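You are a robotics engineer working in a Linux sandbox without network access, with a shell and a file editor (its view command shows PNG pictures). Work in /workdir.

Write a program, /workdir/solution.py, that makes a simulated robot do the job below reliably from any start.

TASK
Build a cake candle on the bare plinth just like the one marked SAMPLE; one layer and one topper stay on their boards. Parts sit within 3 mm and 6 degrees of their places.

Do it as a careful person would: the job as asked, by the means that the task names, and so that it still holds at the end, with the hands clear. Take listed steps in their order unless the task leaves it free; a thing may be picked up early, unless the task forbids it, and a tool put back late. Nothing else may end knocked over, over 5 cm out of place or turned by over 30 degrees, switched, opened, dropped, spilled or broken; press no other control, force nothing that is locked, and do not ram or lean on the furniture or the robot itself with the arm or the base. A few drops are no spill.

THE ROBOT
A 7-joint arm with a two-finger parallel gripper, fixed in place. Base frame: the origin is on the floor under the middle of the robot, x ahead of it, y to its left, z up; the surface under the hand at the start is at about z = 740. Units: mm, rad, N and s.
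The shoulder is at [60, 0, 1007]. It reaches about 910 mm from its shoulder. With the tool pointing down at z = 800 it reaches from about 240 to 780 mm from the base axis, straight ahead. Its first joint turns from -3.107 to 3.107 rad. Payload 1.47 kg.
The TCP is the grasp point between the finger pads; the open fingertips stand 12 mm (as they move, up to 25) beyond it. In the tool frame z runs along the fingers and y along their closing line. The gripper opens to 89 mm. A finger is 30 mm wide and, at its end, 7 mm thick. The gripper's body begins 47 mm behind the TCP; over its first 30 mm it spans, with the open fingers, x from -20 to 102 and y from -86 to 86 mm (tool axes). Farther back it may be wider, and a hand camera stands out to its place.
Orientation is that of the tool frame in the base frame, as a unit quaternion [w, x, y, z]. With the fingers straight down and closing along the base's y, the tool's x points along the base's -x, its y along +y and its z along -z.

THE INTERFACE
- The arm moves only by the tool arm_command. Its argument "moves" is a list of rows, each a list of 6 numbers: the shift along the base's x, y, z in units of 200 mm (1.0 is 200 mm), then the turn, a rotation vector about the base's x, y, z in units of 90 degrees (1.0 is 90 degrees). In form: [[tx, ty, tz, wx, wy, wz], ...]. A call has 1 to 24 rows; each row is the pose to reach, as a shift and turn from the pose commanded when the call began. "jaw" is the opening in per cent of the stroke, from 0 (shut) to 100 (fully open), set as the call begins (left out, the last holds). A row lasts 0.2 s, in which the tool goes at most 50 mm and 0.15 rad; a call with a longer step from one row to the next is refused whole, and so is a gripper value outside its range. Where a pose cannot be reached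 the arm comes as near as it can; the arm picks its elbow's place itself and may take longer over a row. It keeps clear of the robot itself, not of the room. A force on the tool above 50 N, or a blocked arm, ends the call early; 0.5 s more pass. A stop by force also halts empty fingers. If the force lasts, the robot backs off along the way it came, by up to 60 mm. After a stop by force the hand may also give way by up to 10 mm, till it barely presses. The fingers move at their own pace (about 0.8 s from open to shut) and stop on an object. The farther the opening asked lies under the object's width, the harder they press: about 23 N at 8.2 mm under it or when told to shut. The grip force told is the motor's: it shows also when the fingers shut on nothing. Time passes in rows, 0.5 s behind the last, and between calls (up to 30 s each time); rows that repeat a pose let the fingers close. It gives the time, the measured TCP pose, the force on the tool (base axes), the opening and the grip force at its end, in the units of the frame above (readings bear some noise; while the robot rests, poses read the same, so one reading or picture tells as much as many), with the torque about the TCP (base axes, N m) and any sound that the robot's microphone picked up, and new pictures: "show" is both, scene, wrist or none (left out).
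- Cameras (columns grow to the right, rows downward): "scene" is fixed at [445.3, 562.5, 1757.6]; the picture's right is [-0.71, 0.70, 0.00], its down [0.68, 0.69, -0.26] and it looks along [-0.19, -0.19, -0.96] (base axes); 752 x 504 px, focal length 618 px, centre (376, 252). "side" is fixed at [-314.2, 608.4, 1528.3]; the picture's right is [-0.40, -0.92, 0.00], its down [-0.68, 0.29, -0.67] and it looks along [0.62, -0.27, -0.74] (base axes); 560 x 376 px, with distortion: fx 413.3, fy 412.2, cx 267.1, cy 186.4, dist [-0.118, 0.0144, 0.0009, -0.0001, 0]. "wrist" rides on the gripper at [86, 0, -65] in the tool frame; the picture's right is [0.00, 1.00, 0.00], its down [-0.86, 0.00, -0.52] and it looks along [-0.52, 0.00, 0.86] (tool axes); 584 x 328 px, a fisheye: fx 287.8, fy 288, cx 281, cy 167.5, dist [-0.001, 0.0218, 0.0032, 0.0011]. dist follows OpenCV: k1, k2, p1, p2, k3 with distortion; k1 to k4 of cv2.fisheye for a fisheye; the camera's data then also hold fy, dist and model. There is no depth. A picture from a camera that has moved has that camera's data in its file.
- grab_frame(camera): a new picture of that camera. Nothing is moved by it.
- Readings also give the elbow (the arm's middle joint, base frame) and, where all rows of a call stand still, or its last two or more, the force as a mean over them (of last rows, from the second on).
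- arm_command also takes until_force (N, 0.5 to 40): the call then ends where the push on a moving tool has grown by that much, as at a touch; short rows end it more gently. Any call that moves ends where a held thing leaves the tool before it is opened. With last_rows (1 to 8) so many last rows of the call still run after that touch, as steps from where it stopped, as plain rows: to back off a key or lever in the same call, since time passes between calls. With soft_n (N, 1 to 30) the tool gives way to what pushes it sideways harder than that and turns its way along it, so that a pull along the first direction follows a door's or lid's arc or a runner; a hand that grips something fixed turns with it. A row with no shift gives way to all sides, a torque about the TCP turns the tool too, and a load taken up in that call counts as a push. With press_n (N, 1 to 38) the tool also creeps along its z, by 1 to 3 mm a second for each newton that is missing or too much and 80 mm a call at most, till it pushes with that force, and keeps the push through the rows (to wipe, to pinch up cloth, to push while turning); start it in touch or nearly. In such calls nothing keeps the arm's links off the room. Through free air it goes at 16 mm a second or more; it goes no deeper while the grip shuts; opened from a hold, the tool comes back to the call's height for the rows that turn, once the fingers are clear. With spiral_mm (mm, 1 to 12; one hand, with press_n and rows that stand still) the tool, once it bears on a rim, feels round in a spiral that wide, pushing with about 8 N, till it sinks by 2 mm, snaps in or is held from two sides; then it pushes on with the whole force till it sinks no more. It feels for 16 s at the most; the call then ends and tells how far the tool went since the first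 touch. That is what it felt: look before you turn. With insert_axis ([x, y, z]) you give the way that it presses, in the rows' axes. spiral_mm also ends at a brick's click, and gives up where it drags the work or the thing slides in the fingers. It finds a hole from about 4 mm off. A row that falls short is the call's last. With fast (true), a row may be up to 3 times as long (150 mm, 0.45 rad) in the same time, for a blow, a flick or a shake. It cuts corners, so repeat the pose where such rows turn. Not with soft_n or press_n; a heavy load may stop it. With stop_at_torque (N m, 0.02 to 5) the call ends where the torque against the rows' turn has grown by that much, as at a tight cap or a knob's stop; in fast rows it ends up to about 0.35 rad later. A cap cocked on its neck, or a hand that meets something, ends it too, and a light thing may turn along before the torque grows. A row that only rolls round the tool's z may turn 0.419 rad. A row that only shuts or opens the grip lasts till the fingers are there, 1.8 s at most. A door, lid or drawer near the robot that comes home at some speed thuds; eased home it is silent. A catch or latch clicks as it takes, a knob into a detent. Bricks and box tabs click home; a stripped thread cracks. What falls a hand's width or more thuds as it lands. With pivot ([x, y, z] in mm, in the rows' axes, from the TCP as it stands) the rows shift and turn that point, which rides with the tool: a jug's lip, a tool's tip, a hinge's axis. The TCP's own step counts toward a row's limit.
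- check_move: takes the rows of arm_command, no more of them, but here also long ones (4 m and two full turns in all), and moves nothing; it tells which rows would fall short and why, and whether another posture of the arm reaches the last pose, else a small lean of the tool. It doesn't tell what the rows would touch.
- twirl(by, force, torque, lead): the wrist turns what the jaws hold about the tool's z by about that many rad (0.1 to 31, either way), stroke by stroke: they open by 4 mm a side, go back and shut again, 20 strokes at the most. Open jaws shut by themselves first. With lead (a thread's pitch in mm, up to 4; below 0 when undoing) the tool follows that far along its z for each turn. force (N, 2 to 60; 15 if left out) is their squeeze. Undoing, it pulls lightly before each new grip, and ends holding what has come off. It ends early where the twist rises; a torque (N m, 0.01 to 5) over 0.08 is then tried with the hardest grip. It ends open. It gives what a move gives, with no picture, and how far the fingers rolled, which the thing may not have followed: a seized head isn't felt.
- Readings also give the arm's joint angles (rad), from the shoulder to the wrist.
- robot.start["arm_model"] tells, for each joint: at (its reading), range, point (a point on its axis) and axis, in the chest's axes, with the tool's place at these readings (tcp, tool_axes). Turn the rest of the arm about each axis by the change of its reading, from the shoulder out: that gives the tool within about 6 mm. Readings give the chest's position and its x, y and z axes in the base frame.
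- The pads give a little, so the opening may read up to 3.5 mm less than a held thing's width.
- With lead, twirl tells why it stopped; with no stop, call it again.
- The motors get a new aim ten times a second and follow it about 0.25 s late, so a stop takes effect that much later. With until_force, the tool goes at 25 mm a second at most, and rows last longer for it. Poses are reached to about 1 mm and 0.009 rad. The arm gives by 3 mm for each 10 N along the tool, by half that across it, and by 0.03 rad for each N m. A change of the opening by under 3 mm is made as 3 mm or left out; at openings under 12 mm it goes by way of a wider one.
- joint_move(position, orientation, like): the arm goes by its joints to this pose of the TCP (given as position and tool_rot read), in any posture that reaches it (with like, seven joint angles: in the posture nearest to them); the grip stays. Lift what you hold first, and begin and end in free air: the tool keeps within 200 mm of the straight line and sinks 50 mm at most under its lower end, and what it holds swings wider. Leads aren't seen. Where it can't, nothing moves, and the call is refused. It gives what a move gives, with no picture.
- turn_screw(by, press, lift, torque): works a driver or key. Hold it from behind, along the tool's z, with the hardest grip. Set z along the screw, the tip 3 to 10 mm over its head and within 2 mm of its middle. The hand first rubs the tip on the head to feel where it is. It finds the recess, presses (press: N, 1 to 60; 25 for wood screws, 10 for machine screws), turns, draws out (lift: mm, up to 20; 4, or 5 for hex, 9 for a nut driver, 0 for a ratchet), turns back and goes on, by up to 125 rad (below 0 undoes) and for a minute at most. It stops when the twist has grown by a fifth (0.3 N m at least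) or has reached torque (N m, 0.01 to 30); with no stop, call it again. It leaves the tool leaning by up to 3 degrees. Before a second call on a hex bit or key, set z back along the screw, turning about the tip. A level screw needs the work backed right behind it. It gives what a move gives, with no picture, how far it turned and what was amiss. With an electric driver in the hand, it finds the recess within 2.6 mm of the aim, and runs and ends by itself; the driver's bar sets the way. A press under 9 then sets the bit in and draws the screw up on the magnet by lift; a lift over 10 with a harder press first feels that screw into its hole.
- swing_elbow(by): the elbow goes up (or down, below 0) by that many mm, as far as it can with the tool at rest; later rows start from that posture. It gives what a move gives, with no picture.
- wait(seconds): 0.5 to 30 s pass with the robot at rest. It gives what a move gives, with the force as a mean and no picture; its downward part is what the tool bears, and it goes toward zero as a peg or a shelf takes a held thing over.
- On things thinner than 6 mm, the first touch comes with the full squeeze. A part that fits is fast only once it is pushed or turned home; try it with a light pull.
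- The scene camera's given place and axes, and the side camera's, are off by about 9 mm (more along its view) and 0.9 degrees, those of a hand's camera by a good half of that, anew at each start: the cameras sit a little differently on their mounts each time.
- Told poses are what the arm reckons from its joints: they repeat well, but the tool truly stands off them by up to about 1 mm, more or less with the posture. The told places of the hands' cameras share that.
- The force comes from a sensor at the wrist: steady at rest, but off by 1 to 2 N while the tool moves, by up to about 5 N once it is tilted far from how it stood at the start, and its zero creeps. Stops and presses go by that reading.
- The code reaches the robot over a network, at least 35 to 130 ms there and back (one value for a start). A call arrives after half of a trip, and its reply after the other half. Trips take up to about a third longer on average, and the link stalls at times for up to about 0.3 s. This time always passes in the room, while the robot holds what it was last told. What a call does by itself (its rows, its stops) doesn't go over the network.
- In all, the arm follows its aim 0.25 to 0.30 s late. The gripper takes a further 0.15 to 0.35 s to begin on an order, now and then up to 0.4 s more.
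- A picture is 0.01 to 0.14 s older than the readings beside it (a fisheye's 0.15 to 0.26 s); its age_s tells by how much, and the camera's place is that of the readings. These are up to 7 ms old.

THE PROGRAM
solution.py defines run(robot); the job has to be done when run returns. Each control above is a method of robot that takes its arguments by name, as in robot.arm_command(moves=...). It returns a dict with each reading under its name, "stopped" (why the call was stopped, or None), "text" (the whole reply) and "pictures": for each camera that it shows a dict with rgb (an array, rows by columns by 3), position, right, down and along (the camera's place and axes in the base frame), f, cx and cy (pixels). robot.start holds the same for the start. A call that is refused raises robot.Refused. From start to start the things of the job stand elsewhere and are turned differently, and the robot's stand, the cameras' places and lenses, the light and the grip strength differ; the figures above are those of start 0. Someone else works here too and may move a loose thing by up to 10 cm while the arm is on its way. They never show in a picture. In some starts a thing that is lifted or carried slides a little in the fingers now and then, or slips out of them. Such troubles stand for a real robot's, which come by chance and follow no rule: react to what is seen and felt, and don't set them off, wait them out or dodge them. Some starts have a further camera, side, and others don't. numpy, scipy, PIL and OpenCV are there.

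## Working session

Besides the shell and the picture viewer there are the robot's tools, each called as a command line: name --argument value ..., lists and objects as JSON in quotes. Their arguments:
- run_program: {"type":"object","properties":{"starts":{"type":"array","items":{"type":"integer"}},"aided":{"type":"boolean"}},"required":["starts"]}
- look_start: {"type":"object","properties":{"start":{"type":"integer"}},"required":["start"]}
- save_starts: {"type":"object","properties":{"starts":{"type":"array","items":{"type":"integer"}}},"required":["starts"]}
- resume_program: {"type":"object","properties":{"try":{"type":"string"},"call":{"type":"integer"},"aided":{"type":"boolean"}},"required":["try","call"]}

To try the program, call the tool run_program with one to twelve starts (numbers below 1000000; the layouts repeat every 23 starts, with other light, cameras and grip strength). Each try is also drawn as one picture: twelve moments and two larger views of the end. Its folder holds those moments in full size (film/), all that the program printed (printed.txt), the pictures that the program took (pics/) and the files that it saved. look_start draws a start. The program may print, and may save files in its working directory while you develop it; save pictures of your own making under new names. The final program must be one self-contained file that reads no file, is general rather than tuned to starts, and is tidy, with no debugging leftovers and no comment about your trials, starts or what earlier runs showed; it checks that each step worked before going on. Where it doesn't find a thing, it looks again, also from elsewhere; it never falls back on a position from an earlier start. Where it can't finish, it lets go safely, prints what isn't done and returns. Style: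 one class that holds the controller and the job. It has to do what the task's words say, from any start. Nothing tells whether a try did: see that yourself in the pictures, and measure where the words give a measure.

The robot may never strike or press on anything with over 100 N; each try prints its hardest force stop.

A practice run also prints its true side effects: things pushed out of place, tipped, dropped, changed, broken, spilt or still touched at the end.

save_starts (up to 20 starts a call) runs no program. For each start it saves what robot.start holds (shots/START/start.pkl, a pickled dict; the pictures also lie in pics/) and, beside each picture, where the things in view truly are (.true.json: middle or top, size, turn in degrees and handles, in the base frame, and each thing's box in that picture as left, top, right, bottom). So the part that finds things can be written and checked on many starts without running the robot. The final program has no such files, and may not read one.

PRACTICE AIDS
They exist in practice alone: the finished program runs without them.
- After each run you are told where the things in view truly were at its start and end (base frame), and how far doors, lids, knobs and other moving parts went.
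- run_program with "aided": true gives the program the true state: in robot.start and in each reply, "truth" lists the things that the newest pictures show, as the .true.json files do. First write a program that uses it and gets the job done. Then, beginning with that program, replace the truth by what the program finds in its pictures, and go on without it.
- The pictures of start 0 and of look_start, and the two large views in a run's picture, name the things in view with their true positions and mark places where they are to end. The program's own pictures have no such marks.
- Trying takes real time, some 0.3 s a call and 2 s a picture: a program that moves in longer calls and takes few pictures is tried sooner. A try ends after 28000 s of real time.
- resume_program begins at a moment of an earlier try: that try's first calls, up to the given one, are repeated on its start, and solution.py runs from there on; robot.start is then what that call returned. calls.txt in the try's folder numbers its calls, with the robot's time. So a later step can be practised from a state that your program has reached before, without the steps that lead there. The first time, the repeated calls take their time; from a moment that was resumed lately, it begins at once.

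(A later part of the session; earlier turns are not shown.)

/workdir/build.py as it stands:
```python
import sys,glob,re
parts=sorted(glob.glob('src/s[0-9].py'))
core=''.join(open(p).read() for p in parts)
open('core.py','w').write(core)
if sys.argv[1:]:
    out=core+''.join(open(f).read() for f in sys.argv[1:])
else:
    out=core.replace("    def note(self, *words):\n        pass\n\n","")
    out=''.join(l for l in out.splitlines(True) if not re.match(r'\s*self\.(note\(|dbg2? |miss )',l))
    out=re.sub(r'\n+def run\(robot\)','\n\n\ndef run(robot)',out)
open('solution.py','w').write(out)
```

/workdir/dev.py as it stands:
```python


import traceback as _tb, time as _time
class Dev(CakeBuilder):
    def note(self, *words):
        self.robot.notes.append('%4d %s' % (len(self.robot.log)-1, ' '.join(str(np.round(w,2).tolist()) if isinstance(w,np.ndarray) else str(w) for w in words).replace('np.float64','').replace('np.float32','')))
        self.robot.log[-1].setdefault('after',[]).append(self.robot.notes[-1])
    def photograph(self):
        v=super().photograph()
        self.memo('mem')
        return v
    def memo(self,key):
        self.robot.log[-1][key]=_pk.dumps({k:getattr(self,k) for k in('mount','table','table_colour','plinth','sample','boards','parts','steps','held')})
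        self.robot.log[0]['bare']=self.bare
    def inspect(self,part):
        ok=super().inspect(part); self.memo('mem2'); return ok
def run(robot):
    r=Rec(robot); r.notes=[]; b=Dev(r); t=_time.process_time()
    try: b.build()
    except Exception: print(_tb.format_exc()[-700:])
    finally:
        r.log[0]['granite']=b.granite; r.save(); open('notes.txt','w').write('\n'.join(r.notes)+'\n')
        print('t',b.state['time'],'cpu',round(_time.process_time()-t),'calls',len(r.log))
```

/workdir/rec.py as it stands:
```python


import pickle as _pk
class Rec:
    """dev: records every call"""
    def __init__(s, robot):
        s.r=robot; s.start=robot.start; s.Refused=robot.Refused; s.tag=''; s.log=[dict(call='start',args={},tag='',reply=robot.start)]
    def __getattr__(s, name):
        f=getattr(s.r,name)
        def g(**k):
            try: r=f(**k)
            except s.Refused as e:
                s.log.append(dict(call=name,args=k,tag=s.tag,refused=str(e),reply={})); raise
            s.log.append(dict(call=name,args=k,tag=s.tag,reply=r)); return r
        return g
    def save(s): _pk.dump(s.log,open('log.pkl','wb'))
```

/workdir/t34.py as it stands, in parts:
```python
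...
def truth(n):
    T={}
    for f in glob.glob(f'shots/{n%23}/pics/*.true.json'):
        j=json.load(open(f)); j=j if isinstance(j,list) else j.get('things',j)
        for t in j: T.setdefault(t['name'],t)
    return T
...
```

run_program --starts '[300,301,302,303,304,305,306,307,308,309,310,311]'

```text
start 300: the program ran to its end; ended at 447 s after 268 calls; force stops 0; side effects: none; picture: runs/024_start300/film.png
truly, at the start (base frame, mm): cake plinth middle [453.0, 558.0, 791.0], turned -151.0 degrees; brown wax layer middle [622.0, 425.0, 758.0], turned -40.0 degrees; pink wax layer middle [519.0, 303.0, 758.0], turned -40.0 degrees; yellow wax layer middle [232.0, 658.0, 758.0], turned -50.0 degrees; cream wax layer middle [571.0, 364.0, 758.0], turned -40.0 degrees; white wax layer middle [293.0, 710.0, 758.0], turned -50.0 degrees; cream swirl middle [181.0, 616.0, 761.0], turned -50.0 degrees; cream swirl middle [477.0, 252.0, 761.0], turned -40.0 degrees; wax macaron middle [516.0, 219.0, 756.0], turned -40.0 degrees; wax heart middle [437.0, 286.0, 759.0], turned -40.0 degrees; wax strawberry middle [148.0, 656.0, 759.0], turned -50.0 degrees; wax blueberry middle [215.0, 576.0, 756.0], turned -50.0 degrees; macaron layer board middle [549.0, 338.0, 751.0], turned -40.0 degrees
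truly, at the end (base frame, mm): cake plinth middle [453.0, 558.0, 791.0], turned -151.0 degrees; brown wax layer middle [453.0, 559.0, 762.0], turned 29.0 degrees; pink wax layer middle [454.0, 558.0, 774.0], turned 30.0 degrees; yellow wax layer middle [454.0, 558.0, 786.0], turned -151.0 degrees; cream wax layer middle [453.0, 557.0, 798.0], turned 29.0 degrees; white wax layer middle [453.0, 558.0, 810.0], turned -151.0 degrees; cream swirl middle [431.0, 545.0, 825.0], turned -95.0 degrees; cream swirl middle [476.0, 570.0, 825.0], turned -39.0 degrees; wax macaron middle [499.0, 583.0, 820.0], turned 110.0 degrees; wax heart middle [454.0, 558.0, 823.0], turned 29.0 degrees; wax strawberry middle [408.0, 533.0, 823.0], turned -78.0 degrees; wax blueberry middle [215.0, 576.0, 756.0], turned -50.0 degrees; strawberry layer board middle [267.0, 688.0, 751.0], turned -50.0 degrees; green wax layer middle [355.0, 761.0, 758.0], turned -50.0 degrees; sample cake candle middle [597.0, 674.0, 791.0], turned -65.0 degrees; macaron layer board middle [549.0, 337.0, 751.0], turned -40.0 degrees
The sample, from the bottom up: brown, pink, yellow, cream, white, heart, strawberry, macaron
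The cake candle is finished.
t 446.5 cpu 47 calls 269

start 301: the program ran to its end; ended at 459 s after 263 calls; force stops 0; side effects: none; picture: runs/024_start301/film.png
truly, at the start (base frame, mm): cake plinth middle [390.0, 507.0, 791.0], turned -55.0 degrees; brown wax layer middle [616.0, 313.0, 758.0], turned -47.0 degrees; pink wax layer middle [498.0, 204.0, 758.0], turned -47.0 degrees; yellow wax layer middle [149.0, 616.0, 758.0], turned -23.0 degrees; cream wax layer middle [557.0, 258.0, 758.0], turned -47.0 degrees; white wax layer middle [181.0, 690.0, 758.0], turned -23.0 degrees; cream swirl middle [123.0, 556.0, 761.0], turned -23.0 degrees; cream swirl middle [450.0, 160.0, 761.0], turned -47.0 degrees; wax macaron middle [485.0, 121.0, 756.0], turned -47.0 degrees; wax heart middle [414.0, 198.0, 759.0], turned -47.0 degrees; wax strawberry middle [75.0, 576.0, 759.0], turned -23.0 degrees; wax blueberry middle [171.0, 535.0, 756.0], turned -23.0 degrees; strawberry layer board middle [167.0, 659.0, 751.0], turned -23.0 degrees
truly, at the end (base frame, mm): cake plinth middle [390.0, 507.0, 791.0], turned -55.0 degrees; brown wax layer middle [390.0, 507.0, 762.0], turned -54.0 degrees; pink wax layer middle [390.0, 507.0, 774.0], turned -55.0 degrees; yellow wax layer middle [390.0, 507.0, 786.0], turned -55.0 degrees; cream wax layer middle [390.0, 507.0, 798.0], turned -55.0 degrees; white wax layer middle [390.0, 507.0, 810.0], turned -55.0 degrees; cream swirl middle [405.0, 486.0, 825.0], turned 22.0 degrees; cream swirl middle [375.0, 528.0, 825.0], turned -122.0 degrees; wax macaron middle [360.0, 550.0, 820.0], turned -77.0 degrees; wax heart middle [390.0, 507.0, 823.0], turned -54.0 degrees; wax strawberry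 middle [419.0, 465.0, 823.0], turned -22.0 degrees; wax blueberry middle [171.0, 535.0, 756.0], turned -23.0 degrees; strawberry layer board middle [167.0, 659.0, 751.0], turned -23.0 degrees; sample cake candle middle [540.0, 564.0, 791.0], turned -20.0 degrees; green wax layer middle [212.0, 763.0, 758.0], turned -23.0 degrees; macaron layer board middle [532.0, 235.0, 751.0], turned -47.0 degrees
The sample, from the bottom up: brown, pink, yellow, cream, white, heart, strawberry, macaron
The cake candle is finished.
t 458.7 cpu 41 calls 264

start 302: the program ran to its end; ended at 424 s after 255 calls; force stops 0; side effects: none; picture: runs/024_start302/film.png
truly, at the start (base frame, mm): cake plinth middle [477.0, 354.0, 791.0], turned -13.0 degrees; brown wax layer middle [657.0, 234.0, 758.0], turned -44.0 degrees; pink wax layer middle [545.0, 119.0, 758.0], turned -44.0 degrees; yellow wax layer middle [275.0, 501.0, 758.0], turned -45.0 degrees; cream wax layer middle [601.0, 176.0, 758.0], turned -44.0 degrees; white wax layer middle [332.0, 558.0, 758.0], turned -45.0 degrees; cream swirl middle [229.0, 455.0, 761.0], turned -45.0 degrees; cream swirl middle [500.0, 71.0, 761.0], turned -44.0 degrees; wax macaron middle [537.0, 35.0, 756.0], turned -44.0 degrees; wax heart middle [462.0, 107.0, 759.0], turned -44.0 degrees; wax strawberry middle [192.0, 491.0, 759.0], turned -45.0 degrees; macaron layer board middle [577.0, 152.0, 751.0], turned -44.0 degrees; wax blueberry middle [265.0, 418.0, 756.0], turned -45.0 degrees
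truly, at the end (base frame, mm): cake plinth middle [477.0, 354.0, 791.0], turned -13.0 degrees; brown wax layer middle [477.0, 354.0, 762.0], turned -13.0 degrees; pink wax layer middle [477.0, 354.0, 774.0], turned -12.0 degrees; yellow wax layer middle [478.0, 354.0, 786.0], turned -13.0 degrees; cream wax layer middle [478.0, 354.0, 798.0], turned -12.0 degrees; white wax layer middle [477.0, 354.0, 810.0], turned -12.0 degrees; cream swirl middle [503.0, 348.0, 825.0], turned -126.0 degrees; cream swirl middle [452.0, 360.0, 825.0], turned -74.0 degrees; wax macaron middle [426.0, 365.0, 820.0], turned -43.0 degrees; wax heart middle [476.0, 354.0, 823.0], turned -11.0 degrees; wax strawberry middle [527.0, 343.0, 823.0], turned -106.0 degrees; wax blueberry middle [265.0, 418.0, 756.0], turned -45.0 degrees; strawberry layer board middle [308.0, 534.0, 751.0], turned -45.0 degrees; green wax layer middle [389.0, 614.0, 758.0], turned -45.0 degrees; sample cake candle middle [606.0, 502.0, 791.0], turned -81.0 degrees; macaron layer board middle [577.0, 151.0, 751.0], turned -44.0 degrees
The sample, from the bottom up: brown, pink, yellow, cream, white, heart, strawberry, macaron
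The cake candle is finished.
t 423.5 cpu 41 calls 256

start 303: the program ran to its end; ended at 482 s after 288 calls; force stops 0; side effects: none; picture: runs/024_start303/film.png
truly, at the start (base frame, mm): cake plinth middle [493.0, 521.0, 791.0], turned 33.0 degrees; brown wax layer middle [700.0, 385.0, 758.0], turned -49.0 degrees; pink wax layer middle [579.0, 280.0, 758.0], turned -49.0 degrees; yellow wax layer middle [217.0, 655.0, 758.0], turned -56.0 degrees; cream wax layer middle [639.0, 333.0, 758.0], turned -49.0 degrees; white wax layer middle [284.0, 700.0, 758.0], turned -56.0 degrees; cream swirl middle [163.0, 618.0, 761.0], turned -56.0 degrees; cream swirl middle [529.0, 237.0, 761.0], turned -49.0 degrees; wax macaron middle [563.0, 198.0, 756.0], turned -49.0 degrees; wax heart middle [495.0, 276.0, 759.0], turned -49.0 degrees; wax strawberry middle [133.0, 661.0, 759.0], turned -56.0 degrees
truly, at the end (base frame, mm): cake plinth middle [493.0, 521.0, 791.0], turned 33.0 degrees; brown wax layer middle [493.0, 521.0, 762.0], turned 33.0 degrees; pink wax layer middle [493.0, 521.0, 774.0], turned 33.0 degrees; yellow wax layer middle [493.0, 521.0, 786.0], turned -148.0 degrees; cream wax layer middle [493.0, 521.0, 798.0], turned -147.0 degrees; white wax layer middle [493.0, 521.0, 810.0], turned -147.0 degrees; cream swirl middle [472.0, 507.0, 825.0], turned -99.0 degrees; cream swirl middle [515.0, 535.0, 825.0], turned -48.0 degrees; wax macaron middle [449.0, 493.0, 820.0], turned -49.0 degrees; wax heart middle [493.0, 522.0, 823.0], turned 33.0 degrees; wax strawberry middle [537.0, 550.0, 823.0], turned 34.0 degrees; sample cake candle middle [646.0, 623.0, 791.0], turned -38.0 degrees; green wax layer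 middle [350.0, 744.0, 758.0], turned -56.0 degrees; strawberry layer board middle [255.0, 680.0, 751.0], turned -56.0 degrees; wax blueberry middle [192.0, 575.0, 756.0], turned -56.0 degrees; macaron layer board middle [613.0, 310.0, 751.0], turned -49.0 degrees
The sample, from the bottom up: brown, pink, yellow, cream, white, heart, strawberry, macaron
The cake candle is finished.
t 481.7 cpu 52 calls 289

start 304: the program ran to its end; ended at 429 s after 259 calls; force stops 0; side effects: none; picture: runs/024_start304/film.png
truly, at the start (base frame, mm): cake plinth middle [394.0, 354.0, 791.0], turned 32.0 degrees; brown wax layer middle [692.0, 198.0, 758.0], turned -66.0 degrees; pink wax layer middle [546.0, 134.0, 758.0], turned -66.0 degrees; yellow wax layer middle [233.0, 480.0, 758.0], turned -47.0 degrees; cream wax layer middle [619.0, 166.0, 758.0], turned -66.0 degrees; white wax layer middle [292.0, 534.0, 758.0], turned -47.0 degrees; cream swirl middle [184.0, 435.0, 761.0], turned -47.0 degrees; cream swirl middle [485.0, 108.0, 761.0], turned -66.0 degrees; wax macaron middle [506.0, 60.0, 756.0], turned -66.0 degrees; wax heart middle [464.0, 156.0, 759.0], turned -66.0 degrees; wax strawberry middle [149.0, 473.0, 759.0], turned -47.0 degrees; macaron layer board middle [588.0, 153.0, 751.0], turned -66.0 degrees
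truly, at the end (base frame, mm): cake plinth middle [394.0, 354.0, 791.0], turned 32.0 degrees; brown wax layer middle [393.0, 354.0, 762.0], turned 32.0 degrees; pink wax layer middle [394.0, 354.0, 774.0], turned 32.0 degrees; yellow wax layer middle [394.0, 354.0, 786.0], turned -148.0 degrees; cream wax layer middle [394.0, 354.0, 798.0], turned 32.0 degrees; white wax layer middle [394.0, 354.0, 810.0], turned -148.0 degrees; cream swirl middle [372.0, 341.0, 825.0], turned -91.0 degrees; cream swirl middle [416.0, 368.0, 825.0], turned -50.0 degrees; wax macaron middle [438.0, 382.0, 820.0], turned -66.0 degrees; wax heart middle [394.0, 355.0, 823.0], turned 33.0 degrees; wax strawberry middle [350.0, 327.0, 823.0], turned -62.0 degrees; wax blueberry middle [220.0, 397.0, 756.0], turned -47.0 degrees; strawberry layer board middle [267.0, 511.0, 751.0], turned -47.0 degrees; green wax layer middle [350.0, 588.0, 758.0], turned -47.0 degrees; sample cake candle middle [555.0, 488.0, 791.0], turned -70.0 degrees; macaron layer board middle [588.0, 153.0, 751.0], turned -66.0 degrees
truly, parts that move: room door lever turns from 0 (shut) to 40 (open) degrees: -0 at the start, -0 to -0 on the way, -0 at the end
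The sample, from the bottom up: brown, pink, yellow, cream, white, heart, strawberry, macaron
The cake candle is finished.
t 428.5 cpu 41 calls 260

start 305: the program ran to its end; ended at 426 s after 265 calls; force stops 0; side effects: none; picture: runs/024_start305/film.png
truly, at the start (base frame, mm): cake plinth middle [263.0, 412.0, 791.0], turned -141.0 degrees; brown wax layer middle [581.0, 360.0, 758.0], turned -44.0 degrees; pink wax layer middle [470.0, 245.0, 758.0], turned -44.0 degrees; yellow wax layer middle [147.0, 579.0, 758.0], turned -40.0 degrees; cream wax layer middle [526.0, 303.0, 758.0], turned -44.0 degrees; white wax layer middle [198.0, 641.0, 758.0], turned -40.0 degrees; cream swirl middle [105.0, 529.0, 761.0], turned -40.0 degrees; cream swirl middle [424.0, 198.0, 761.0], turned -44.0 degrees; wax macaron middle [461.0, 162.0, 756.0], turned -44.0 degrees; wax heart middle [386.0, 234.0, 759.0], turned -44.0 degrees; wax strawberry middle [65.0, 562.0, 759.0], turned -40.0 degrees; wax blueberry middle [145.0, 495.0, 756.0], turned -39.0 degrees; strawberry layer board middle [176.0, 615.0, 751.0], turned -40.0 degrees
truly, at the end (base frame, mm): cake plinth middle [264.0, 413.0, 791.0], turned -141.0 degrees; brown wax layer middle [263.0, 413.0, 762.0], turned 40.0 degrees; pink wax layer middle [264.0, 413.0, 774.0], turned 39.0 degrees; yellow wax layer middle [264.0, 413.0, 786.0], turned -140.0 degrees; cream wax layer middle [264.0, 413.0, 798.0], turned 39.0 degrees; white wax layer middle [264.0, 413.0, 810.0], turned -141.0 degrees; cream swirl middle [244.0, 396.0, 825.0], turned -83.0 degrees; cream swirl middle [284.0, 429.0, 825.0], turned -29.0 degrees; wax macaron middle [305.0, 445.0, 820.0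], turned -55.0 degrees; wax heart middle [264.0, 412.0, 823.0], turned 40.0 degrees; wax strawberry middle [224.0, 380.0, 823.0], turned -49.0 degrees; wax blueberry middle [145.0, 495.0, 756.0], turned -39.0 degrees; strawberry layer board middle [176.0, 615.0, 751.0], turned -39.0 degrees; green wax layer middle [249.0, 703.0, 758.0], turned -39.0 degrees; sample cake candle middle [492.0, 576.0, 791.0], turned -70.0 degrees; macaron layer board middle [502.0, 278.0, 751.0], turned -44.0 degrees
The sample, from the bottom up: brown, pink, yellow, cream, white, heart, strawberry, macaron
Setback: the yellow part slipped out of the fingers.
The cake candle is finished.
t 425.6 cpu 41 calls 266

start 306: the program ran to its end; ended at 418 s after 253 calls; force stops 0; side effects: none; picture: runs/024_start306/film.png
truly, at the start (base frame, mm): cake plinth middle [451.0, 341.0, 791.0], turned -69.0 degrees; brown wax layer middle [724.0, 237.0, 758.0], turned -59.0 degrees; pink wax layer middle [586.0, 155.0, 758.0], turned -59.0 degrees; yellow wax layer middle [232.0, 527.0, 758.0], turned -27.0 degrees; cream wax layer middle [655.0, 196.0, 758.0], turned -59.0 degrees; white wax layer middle [268.0, 599.0, 758.0], turned -27.0 degrees; cream swirl middle [202.0, 468.0, 761.0], turned -27.0 degrees; cream swirl middle [530.0, 121.0, 761.0], turned -59.0 degrees; wax macaron middle [556.0, 76.0, 756.0], turned -59.0 degrees; wax heart middle [503.0, 166.0, 759.0], turned -59.0 degrees; wax strawberry middle [156.0, 492.0, 759.0], turned -27.0 degrees; wax blueberry middle [249.0, 445.0, 756.0], turned -27.0 degrees; sample cake candle middle [592.0, 468.0, 791.0], turned -69.0 degrees; macaron layer board middle [626.0, 178.0, 751.0], turned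 -59.0 degrees
truly, at the end (base frame, mm): cake plinth middle [452.0, 342.0, 791.0], turned -70.0 degrees; brown wax layer middle [451.0, 342.0, 762.0], turned -70.0 degrees; pink wax layer middle [452.0, 343.0, 774.0], turned -70.0 degrees; yellow wax layer middle [452.0, 343.0, 786.0], turned -69.0 degrees; cream wax layer middle [451.0, 342.0, 798.0], turned -70.0 degrees; white wax layer middle [452.0, 342.0, 810.0], turned -71.0 degrees; cream swirl middle [461.0, 317.0, 825.0], turned 1.0 degrees; cream swirl middle [443.0, 367.0, 825.0], turned 36.0 degrees; wax macaron middle [435.0, 391.0, 820.0], turned -104.0 degrees; wax heart middle [452.0, 342.0, 823.0], turned -70.0 degrees; wax strawberry middle [469.0, 293.0, 823.0], turned -27.0 degrees; wax blueberry middle [249.0, 445.0, 756.0], turned -26.0 degrees; strawberry layer board middle [253.0, 568.0, 751.0], turned -27.0 degrees; sample cake candle middle [592.0, 468.0, 791.0], turned -69.0 degrees; green wax layer middle [304.0, 670.0, 758.0], turned -27.0 degrees; macaron layer board middle [626.0, 178.0, 751.0], turned -59.0 degrees
The sample, from the bottom up: brown, pink, yellow, cream, white, heart, strawberry, macaron
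The cake candle is finished.
t 418.0 cpu 40 calls 254

start 307: the program ran to its end; ended at 426 s after 256 calls; force stops 0; side effects: none; picture: runs/024_start307/film.png
truly, at the start (base frame, mm): cake plinth middle [477.0, 427.0, 791.0], turned 50.0 degrees; brown wax layer middle [737.0, 243.0, 758.0], turned -54.0 degrees; pink wax layer middle [607.0, 150.0, 758.0], turned -54.0 degrees; yellow wax layer middle [233.0, 534.0, 758.0], turned -31.0 degrees; cream wax layer middle [672.0, 196.0, 758.0], turned -54.0 degrees; white wax layer middle [274.0, 602.0, 758.0], turned -31.0 degrees; cream swirl middle [199.0, 477.0, 761.0], turned -31.0 degrees; cream swirl middle [553.0, 111.0, 761.0], turned -54.0 degrees; wax macaron middle [584.0, 69.0, 756.0], turned -54.0 degrees; wax heart middle [523.0, 153.0, 759.0], turned -54.0 degrees; wax strawberry middle [155.0, 504.0, 759.0], turned -31.0 degrees; wax blueberry middle [244.0, 450.0, 756.0], turned -31.0 degrees; strawberry layer board middle [257.0, 573.0, 751.0], turned -31.0 degrees
truly, at the end (base frame, mm): cake plinth middle [477.0, 427.0, 791.0], turned 50.0 degrees; brown wax layer middle [476.0, 426.0, 762.0], turned 50.0 degrees; pink wax layer middle [477.0, 427.0, 774.0], turned 50.0 degrees; yellow wax layer middle [477.0, 427.0, 786.0], turned -130.0 degrees; cream wax layer middle [476.0, 427.0, 798.0], turned 51.0 degrees; white wax layer middle [477.0, 427.0, 810.0], turned -130.0 degrees; cream swirl middle [460.0, 407.0, 825.0], turned -62.0 degrees; cream swirl middle [493.0, 447.0, 825.0], turned -26.0 degrees; wax macaron middle [511.0, 467.0, 820.0], turned -4.0 degrees; wax heart middle [477.0, 427.0, 823.0], turned 51.0 degrees; wax strawberry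 middle [444.0, 387.0, 823.0], turned -32.0 degrees; wax blueberry middle [244.0, 450.0, 756.0], turned -31.0 degrees; strawberry layer board middle [257.0, 573.0, 751.0], turned -31.0 degrees; sample cake candle middle [634.0, 484.0, 791.0], turned -47.0 degrees; green wax layer middle [316.0, 671.0, 758.0], turned -31.0 degrees; macaron layer board middle [644.0, 176.0, 751.0], turned -54.0 degrees
The sample, from the bottom up: brown, pink, yellow, cream, white, heart, strawberry, macaron
The cake candle is finished.
t 425.9 cpu 43 calls 257

start 308: the program ran to its end; ended at 413 s after 256 calls; force stops 0; side effects: none; picture: runs/024_start308/film.png
truly, at the start (base frame, mm): cake plinth middle [475.0, 438.0, 791.0], turned -46.0 degrees; brown wax layer middle [709.0, 310.0, 758.0], turned -46.0 degrees; pink wax layer middle [593.0, 200.0, 758.0], turned -46.0 degrees; yellow wax layer middle [218.0, 548.0, 758.0], turned -58.0 degrees; cream wax layer middle [651.0, 255.0, 758.0], turned -46.0 degrees; white wax layer middle [287.0, 590.0, 758.0], turned -58.0 degrees; cream swirl middle [162.0, 514.0, 761.0], turned -58.0 degrees; cream swirl middle [545.0, 154.0, 761.0], turned -46.0 degrees; wax macaron middle [581.0, 117.0, 756.0], turned -46.0 degrees; wax heart middle [510.0, 192.0, 759.0], turned -46.0 degrees; wax strawberry middle [135.0, 558.0, 759.0], turned -58.0 degrees; wax blueberry middle [189.0, 470.0, 756.0], turned -58.0 degrees; strawberry layer board middle [258.0, 572.0, 751.0], turned -58.0 degrees; green wax layer middle [355.0, 632.0, 758.0], turned -58.0 degrees; sample cake candle middle [568.0, 544.0, 791.0], turned -72.0 degrees
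truly, at the end (base frame, mm): cake plinth middle [475.0, 438.0, 791.0], turned -46.0 degrees; brown wax layer middle [476.0, 438.0, 762.0], turned -47.0 degrees; pink wax layer middle [475.0, 438.0, 774.0], turned -46.0 degrees; yellow wax layer middle [475.0, 439.0, 786.0], turned -46.0 degrees; cream wax layer middle [476.0, 438.0, 798.0], turned -47.0 degrees; white wax layer middle [475.0, 439.0, 810.0], turned -47.0 degrees; cream swirl middle [493.0, 420.0, 825.0], turned 2.0 degrees; cream swirl middle [458.0, 457.0, 825.0], turned -106.0 degrees; wax macaron middle [440.0, 476.0, 820.0], turned -77.0 degrees; wax heart middle [476.0, 438.0, 823.0], turned -46.0 degrees; wax strawberry middle [511.0, 401.0, 823.0], turned -44.0 degrees; green wax layer middle [355.0, 632.0, 758.0], turned -58.0 degrees; strawberry layer board middle [258.0, 572.0, 751.0], turned -58.0 degrees; sample cake candle middle [568.0, 544.0, 791.0], turned -72.0 degrees; wax blueberry middle [190.0, 469.0, 756.0], turned -58.0 degrees; macaron layer board middle [627.0, 231.0, 751.0], turned -46.0 degrees
The sample, from the bottom up: brown, pink, yellow, cream, white, heart, strawberry, macaron
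The cake candle is finished.
t 412.6 cpu 40 calls 257

start 309: the program ran to its end; ended at 512 s after 306 calls; force stops 0; side effects: none; picture: runs/024_start309/film.png
truly, at the start (base frame, mm): cake plinth middle [497.0, 475.0, 791.0], turned -59.0 degrees; brown wax layer middle [725.0, 411.0, 758.0], turned -28.0 degrees; pink wax layer middle [650.0, 270.0, 758.0], turned -28.0 degrees; yellow wax layer middle [279.0, 595.0, 758.0], turned -56.0 degrees; cream wax layer middle [687.0, 341.0, 758.0], turned -28.0 degrees; white wax layer middle [346.0, 640.0, 758.0], turned -56.0 degrees; cream swirl middle [225.0, 558.0, 761.0], turned -56.0 degrees; cream swirl middle [618.0, 212.0, 761.0], turned -28.0 degrees; wax macaron middle [664.0, 188.0, 756.0], turned -28.0 degrees; wax heart middle [573.0, 237.0, 759.0], turned -28.0 degrees; wax strawberry middle [196.0, 601.0, 759.0], turned -56.0 degrees; wax blueberry middle [254.0, 515.0, 756.0], turned -56.0 degrees; strawberry layer board middle [317.0, 621.0, 751.0], turned -56.0 degrees; green wax layer middle [412.0, 685.0, 758.0], turned -56.0 degrees; sample cake candle middle [605.0, 596.0, 791.0], turned -17.0 degrees
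truly, at the end (base frame, mm): cake plinth middle [497.0, 475.0, 791.0], turned -59.0 degrees; brown wax layer middle [498.0, 474.0, 762.0], turned -59.0 degrees; pink wax layer middle [497.0, 474.0, 774.0], turned -59.0 degrees; yellow wax layer middle [497.0, 475.0, 786.0], turned -59.0 degrees; cream wax layer middle [497.0, 475.0, 798.0], turned -58.0 degrees; white wax layer middle [497.0, 475.0, 810.0], turned -58.0 degrees; cream swirl middle [511.0, 453.0, 825.0], turned -10.0 degrees; cream swirl middle [484.0, 497.0, 825.0], turned -102.0 degrees; wax macaron middle [470.0, 519.0, 820.0], turned -73.0 degrees; wax heart middle [498.0, 474.0, 823.0], turned -57.0 degrees; wax strawberry middle [525.0, 431.0, 823.0], turned -40.0 degrees; wax blueberry middle [254.0, 515.0, 756.0], turned -56.0 degrees; strawberry layer board middle [317.0, 621.0, 751.0], turned -56.0 degrees; green wax layer middle [412.0, 685.0, 758.0], turned -56.0 degrees; sample cake candle middle [605.0, 596.0, 791.0], turned -17.0 degrees; macaron layer board middle [671.0, 311.0, 751.0], turned -28.0 degrees
The sample, from the bottom up: brown, pink, yellow, cream, white, heart, strawberry, macaron
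The cake candle is finished.
t 512.2 cpu 53 calls 307

start 310: the program ran to its end; ended at 485 s after 285 calls; force stops 0; side effects: none; picture: runs/024_start310/film.png
truly, at the start (base frame, mm): cake plinth middle [438.0, 579.0, 791.0], turned -21.0 degrees; brown wax layer middle [741.0, 399.0, 758.0], turned -66.0 degrees; pink wax layer middle [594.0, 334.0, 758.0], turned -66.0 degrees; yellow wax layer middle [183.0, 647.0, 758.0], turned -53.0 degrees; cream wax layer middle [667.0, 367.0, 758.0], turned -66.0 degrees; white wax layer middle [247.0, 694.0, 758.0], turned -53.0 degrees; cream swirl middle [130.0, 607.0, 761.0], turned -53.0 degrees; cream swirl middle [534.0, 307.0, 761.0], turned -66.0 degrees; wax macaron middle [555.0, 260.0, 756.0], turned -66.0 degrees; wax heart middle [513.0, 355.0, 759.0], turned -66.0 degrees; wax strawberry middle [99.0, 649.0, 759.0], turned -53.0 degrees; wax blueberry middle [161.0, 565.0, 756.0], turned -53.0 degrees; strawberry layer board middle [220.0, 674.0, 751.0], turned -53.0 degrees
truly, at the end (base frame, mm): cake plinth middle [438.0, 579.0, 791.0], turned -21.0 degrees; brown wax layer middle [439.0, 579.0, 762.0], turned -22.0 degrees; pink wax layer middle [439.0, 580.0, 774.0], turned -22.0 degrees; yellow wax layer middle [438.0, 580.0, 786.0], turned -22.0 degrees; cream wax layer middle [439.0, 580.0, 798.0], turned -22.0 degrees; white wax layer middle [439.0, 579.0, 810.0], turned -21.0 degrees; cream swirl middle [463.0, 570.0, 825.0], turned 22.0 degrees; cream swirl middle [414.0, 589.0, 825.0], turned -127.0 degrees; wax macaron middle [390.0, 597.0, 820.0], turned -81.0 degrees; wax heart middle [439.0, 580.0, 823.0], turned -20.0 degrees; wax strawberry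 middle [487.0, 561.0, 823.0], turned -8.0 degrees; green wax layer middle [311.0, 742.0, 758.0], turned -53.0 degrees; strawberry layer board middle [220.0, 674.0, 751.0], turned -53.0 degrees; wax blueberry middle [161.0, 565.0, 756.0], turned -53.0 degrees; sample cake candle middle [574.0, 676.0, 791.0], turned -58.0 degrees; macaron layer board middle [636.0, 353.0, 751.0], turned -66.0 degrees
The sample, from the bottom up: brown, pink, yellow, cream, white, heart, strawberry, macaron
The cake candle is finished.
t 485.0 cpu 49 calls 286

start 311: the program ran to its end; ended at 583 s after 329 calls; force stops 0; side effects: none; picture: runs/024_start311/film.png
truly, at the start (base frame, mm): cake plinth middle [396.0, 515.0, 791.0], turned -41.0 degrees; brown wax layer middle [734.0, 426.0, 758.0], turned -48.0 degrees; pink wax layer middle [615.0, 319.0, 758.0], turned -48.0 degrees; yellow wax layer middle [188.0, 616.0, 758.0], turned -47.0 degrees; cream wax layer middle [675.0, 373.0, 758.0], turned -48.0 degrees; white wax layer middle [246.0, 671.0, 758.0], turned -47.0 degrees; cream swirl middle [140.0, 570.0, 761.0], turned -47.0 degrees; cream swirl middle [566.0, 275.0, 761.0], turned -48.0 degrees; wax macaron middle [601.0, 236.0, 756.0], turned -48.0 degrees; wax heart middle [531.0, 314.0, 759.0], turned -48.0 degrees; wax strawberry middle [105.0, 608.0, 759.0], turned -47.0 degrees; wax blueberry middle [176.0, 533.0, 756.0], turned -47.0 degrees; macaron layer board middle [649.0, 350.0, 751.0], turned -48.0 degrees; sample cake candle middle [543.0, 664.0, 791.0], turned -24.0 degrees
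truly, at the end (base frame, mm): cake plinth middle [396.0, 515.0, 791.0], turned -41.0 degrees; brown wax layer middle [396.0, 515.0, 762.0], turned -42.0 degrees; pink wax layer middle [396.0, 515.0, 774.0], turned -41.0 degrees; yellow wax layer middle [397.0, 515.0, 786.0], turned -41.0 degrees; cream wax layer middle [396.0, 515.0, 798.0], turned -41.0 degrees; white wax layer middle [396.0, 515.0, 810.0], turned -41.0 degrees; cream swirl middle [416.0, 497.0, 825.0], turned 13.0 degrees; cream swirl middle [376.0, 532.0, 825.0], turned -122.0 degrees; wax macaron middle [357.0, 549.0, 820.0], turned -79.0 degrees; wax heart middle [396.0, 515.0, 823.0], turned -40.0 degrees; wax strawberry middle [435.0, 481.0, 823.0], turned -17.0 degrees; wax blueberry middle [176.0, 533.0, 756.0], turned -47.0 degrees; strawberry layer board middle [222.0, 647.0, 751.0], turned -47.0 degrees; green wax layer middle [304.0, 726.0, 758.0], turned -47.0 degrees; sample cake candle middle [543.0, 664.0, 791.0], turned -24.0 degrees; macaron layer board middle [649.0, 350.0, 751.0], turned -48.0 degrees
The sample, from the bottom up: brown, pink, yellow, cream, white, heart, strawberry, macaron
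Setback: the pink part slipped out of the fingers.
The cake candle is finished.
t 582.9 cpu 55 calls 330
```

look_start --start 304

```text
time: 0.0
position: [384.9, -8.7, 1108.9]
tool_rot: [0.001, 0.0, 1.0, 0.0]
contact_force: [0.0, 0.0, 0.0]
moment: [0.0, 0.0, 0.0]
gripper_width: 88.9
grasp_force: 0.0
joint angles: [1.482, -1.04, -0.771, 2.037, -0.689, 1.901, -2.379]
elbow: [75.7, -236.0, 1188.0]
chest position: [0.2, 0.0, 1007.0]
chest axes: [[1.0, 0.0, 0.0], [0.0, 1.0, 0.0], [0.0, 0.0, 1.0]]
pictures: runs/025_start304/pics/000_scene.png, runs/025_start304/pics/000_wrist.png, runs/025_start304/pics/000_side.png
```

```bash
cd /workdir && python3 - <<'E'
from t34 import *
for n in range(23):
    T=truth(n); g=lambda k:T[k]['yaw'] if k in T else np.nan
    P=T['cake plinth']['centre']
    print(n,g('cake plinth'),g('sample cake candle'),'boards',g('pink wax layer'),g('yellow wax layer'),'bearing',round(np.degrees(np.arctan2(P[1],P[0]))))
print(T['cake plinth'])
E
```

```text
0 -131.0 -53.0 boards -36.0 -57.0 bearing 50
1 -151.0 nan boards -40.0 -50.0 bearing 51
2 -55.0 -20.0 boards -47.0 -23.0 bearing 52
3 -13.0 -81.0 boards -44.0 -45.0 bearing 37
4 33.0 nan boards -49.0 -56.0 bearing 47
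5 32.0 nan boards -66.0 -47.0 bearing 42
6 -141.0 -70.0 boards -44.0 -40.0 bearing 57
7 -69.0 -69.0 boards -59.0 -27.0 bearing 37
8 50.0 nan boards -54.0 -31.0 bearing 42
9 -46.0 nan boards -46.0 -58.0 bearing 43
10 -59.0 nan boards -28.0 -56.0 bearing 44
11 -21.0 nan boards -66.0 -53.0 bearing 53
12 -41.0 nan boards -48.0 -47.0 bearing 52
13 -74.0 -26.0 boards -57.0 -61.0 bearing 41
14 -49.0 nan boards -60.0 -44.0 bearing 42
15 -134.0 nan boards -47.0 -41.0 bearing 51
16 -78.0 nan boards -23.0 -40.0 bearing 53
17 -47.0 nan boards -46.0 -46.0 bearing 51
18 -119.0 nan boards -24.0 -62.0 bearing 50
19 -40.0 nan boards -64.0 -48.0 bearing 56
20 19.0 nan boards -44.0 -33.0 bearing 51
21 28.0 nan boards -66.0 -50.0 bearing 41
22 -43.0 -51.0 boards -61.0 -43.0 bearing 54
{'name': 'cake plinth', 'centre': [292.0, 405.0, 791.0], 'size': [172.0, 80.0, 103.0], 'yaw': -43.0, 'tilt': 0, 'foot_top_z': [740.0, 843.0], 'box': [339, -92, 497, 66]}
```

View /workdir/runs/025_start304/pics/000_scene.png

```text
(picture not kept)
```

View /workdir/runs/024_start304/film.png

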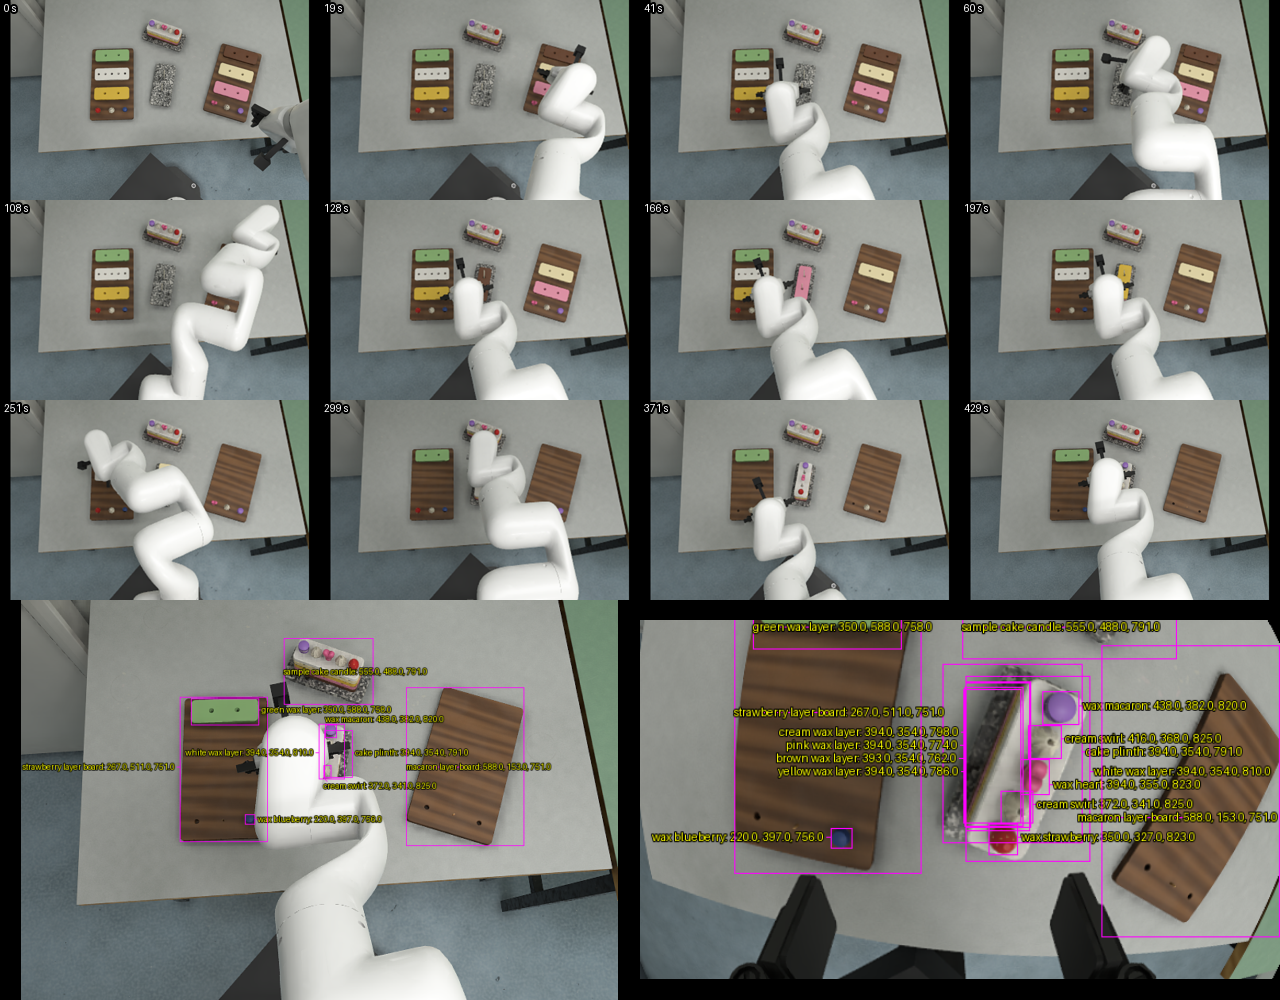

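```bash
cd /workdir && cat stress.py cfg_top.py cfg_lay.py e3.py res.py
```

```text
class Stress(Dev):
    """dev: drops parts on purpose"""
    KINDS=STRESS_KINDS
    def __init__(s,r):
        super().__init__(r); s.rng=np.random.default_rng(int(r.start['pictures']['wrist']['rgb'].sum())); s.done=[]; s.cur=None; s.left=None
    def command(s,poses,**o):
        h=s.held
        if h is not None and h is not s.cur:
            s.cur=h; s.left=None; n=sum(st.done for st in s.steps)
            if h.part.kind in s.KINDS and n not in s.done:
                s.done.append(n); s.left=STRESS_WHEN(s,h)
        if h is not None and s.left is not None and 'until_force' not in o:
            for i,p in enumerate(poses):
                if s.left(p):
                    s.left=None
                    if i>1: super().command(poses[:i-1],**o)
                    s.held=None
                    super().command((poses[max(i-1,0):]+[poses[-1]]*3)[:3],jaw=min(100.,100*(h.width+14)/89))
                    s.note('FORCED DROP',h.part.kind,s.tool[:3,3].round())
                    s.held=h
                    super().command([s.tool]*3,jaw=0.)
                    return
        super().command(poses,**o)
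    def inspect(s,part):
        ok=super().inspect(part)
        name={'swirl':'cream swirl'}.get(part.kind,part.kind)
        T=[t for t in s.robot.log[-1]['reply'].get('truth',[]) if (t['name']==name or t['name'] in(f'wax {name}',f'{name} wax layer'))]
        if T:
            t=min(T,key=lambda t:np.linalg.norm(t['centre']-part.pose[:3,3]))
            P=apply(part.pose,shape(part.kind)); z=shape(part.kind)[:,2]; c=apply(part.pose,[0,0,(z.min()+z.max())/2])
            s.note('   truth',part.kind,t['centre'],'tilt',t.get('tilt',0),'yaw',t['yaw'],'| found' if ok else '| LOST',(c-t['centre']).round(1),'tilt',round(np.degrees(tilt(part.pose))))
        return ok
    def build(s):
        if s.persist(s.prepare,3):
            for step in s.steps:
                n=len(s.robot.log)
                if not s.persist(functools.partial(s.work_on,step),7):
                    print('FAILED',step.kind,n)
                    if step.kind in LAYERS: break
        s.persist(lambda:True,3)
def run(robot):
    r=Rec(robot); r.notes=[]; b=Stress(r); t=_time.process_time()
    import builtins
    def pr(*a):
        b.note('##',*a)
        if not str(a[0]).startswith(('Setback','The sample')): builtins.print(*a)
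    globals()['print']=pr
    try: b.build()
    except Exception: print(_tb.format_exc()[-700:])
    finally:
        r.log[0]['granite']=b.granite; r.save(); open('notes.txt','w').write('\n'.join(r.notes)+'\n')
        print('t',b.state['time'],'cpu',round(_time.process_time()-t),'calls',len(r.log))

STRESS_KINDS=('heart','strawberry','macaron','swirl')
def STRESS_WHEN(s,h):
    d0=np.linalg.norm((h.taken-s.plinth)[:2,3]); u=s.rng.random(); 
    if u<0.2: return lambda p: p[2,3]>h.taken[2,3]+40
    d=s.rng.random()*d0
    return lambda p: np.linalg.norm((p-s.plinth)[:2,3])<max(d,60)

STRESS_KINDS=LAYERS
def STRESS_WHEN(s,h): return None

class Collect(Stress):
    def watch_plinth(s,goal):
        super().watch_plinth(goal); n=sum(st.done for st in s.steps); h=s.held
        if not hasattr(s,'first'): s.first=s.rng.choice([0,1,2,2,3,3,4,4]); s.did=[]
        if n<s.first or s.did.count(n)>=3: return
        s.did.append(n)
        over=s.raised(goal); way=(s.tool-over)[:3,3]; way/=np.linalg.norm(way); d=s.rng.uniform(5,55)
        s.move(shift(*d*way+over[:3,0]*s.rng.normal()*3)@over,settle=0); s.held=None
        s.command([shift(*max(d-30,0)*way)@over,over,over],jaw=75.)
        c=apply(over@np.linalg.inv(h.grasp),[0,0,0])+d*way; c[2]=s.table+40; s.robot.tag=f'ring:{h.part.kind}:{len(s.robot.log)}'
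        for a in np.arange(6)*np.pi/3:
            s.look(c+110*direction(heading(s.plinth)+a)+185*UP,apply(shift(*c)@turn(z=heading(s.plinth)),slab(LAYER*(1,1.5,1))))
        s.robot.tag=''
        t=[t for t in s.robot.log[-1]['reply']['truth'] if t['name']==h.part.kind+' wax layer']
        if t: t=t[0]; s.note('RING',h.part.kind,'d',round(d),apply(np.linalg.inv(s.plinth),t['centre']).round(),'tilt',t.get('tilt',0),'yaw',round((t['yaw']-np.degrees(heading(s.plinth))+90)%180-90))
        h.part.pose,h.part.dropped=shift(*c[:2],s.table+6)@turn(z=heading(s.plinth)),True
        raise Setback('slipped')
    def take_stock(s,wanted=None):
        if s.steps: raise KeyboardInterrupt
        super().take_stock(wanted)
    def build(s):
        try:
            if s.persist(s.prepare,3):
                for step in s.steps[:5]:
                    if not s.persist(functools.partial(s.work_on,step),9): break
        except KeyboardInterrupt: pass
    def persist(s,task,tries):
        for _ in range(tries):
            try:
                s.let_go()
                if task(): return True
            except Setback as e: print('Setback',e)
Stress=Collect


def recall_into(b, run, call, key='mem'):
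    L=_pk.load(open(f'/workdir/runs/{run}/log.pkl','rb'))
    i=max(i for i,e in enumerate(L[:call+1]) if key in e); b.bare=L[0].get('bare')
    for k,v in _pk.loads(L[i][key]).items(): setattr(b,k,v)
    b.granite=L[0].get('granite')
    return L
```

```bash
cd /workdir && python3 build.py rec.py dev.py cfg_top.py stress.py && python3 -c "import solution"
```

```text
(no output)
```

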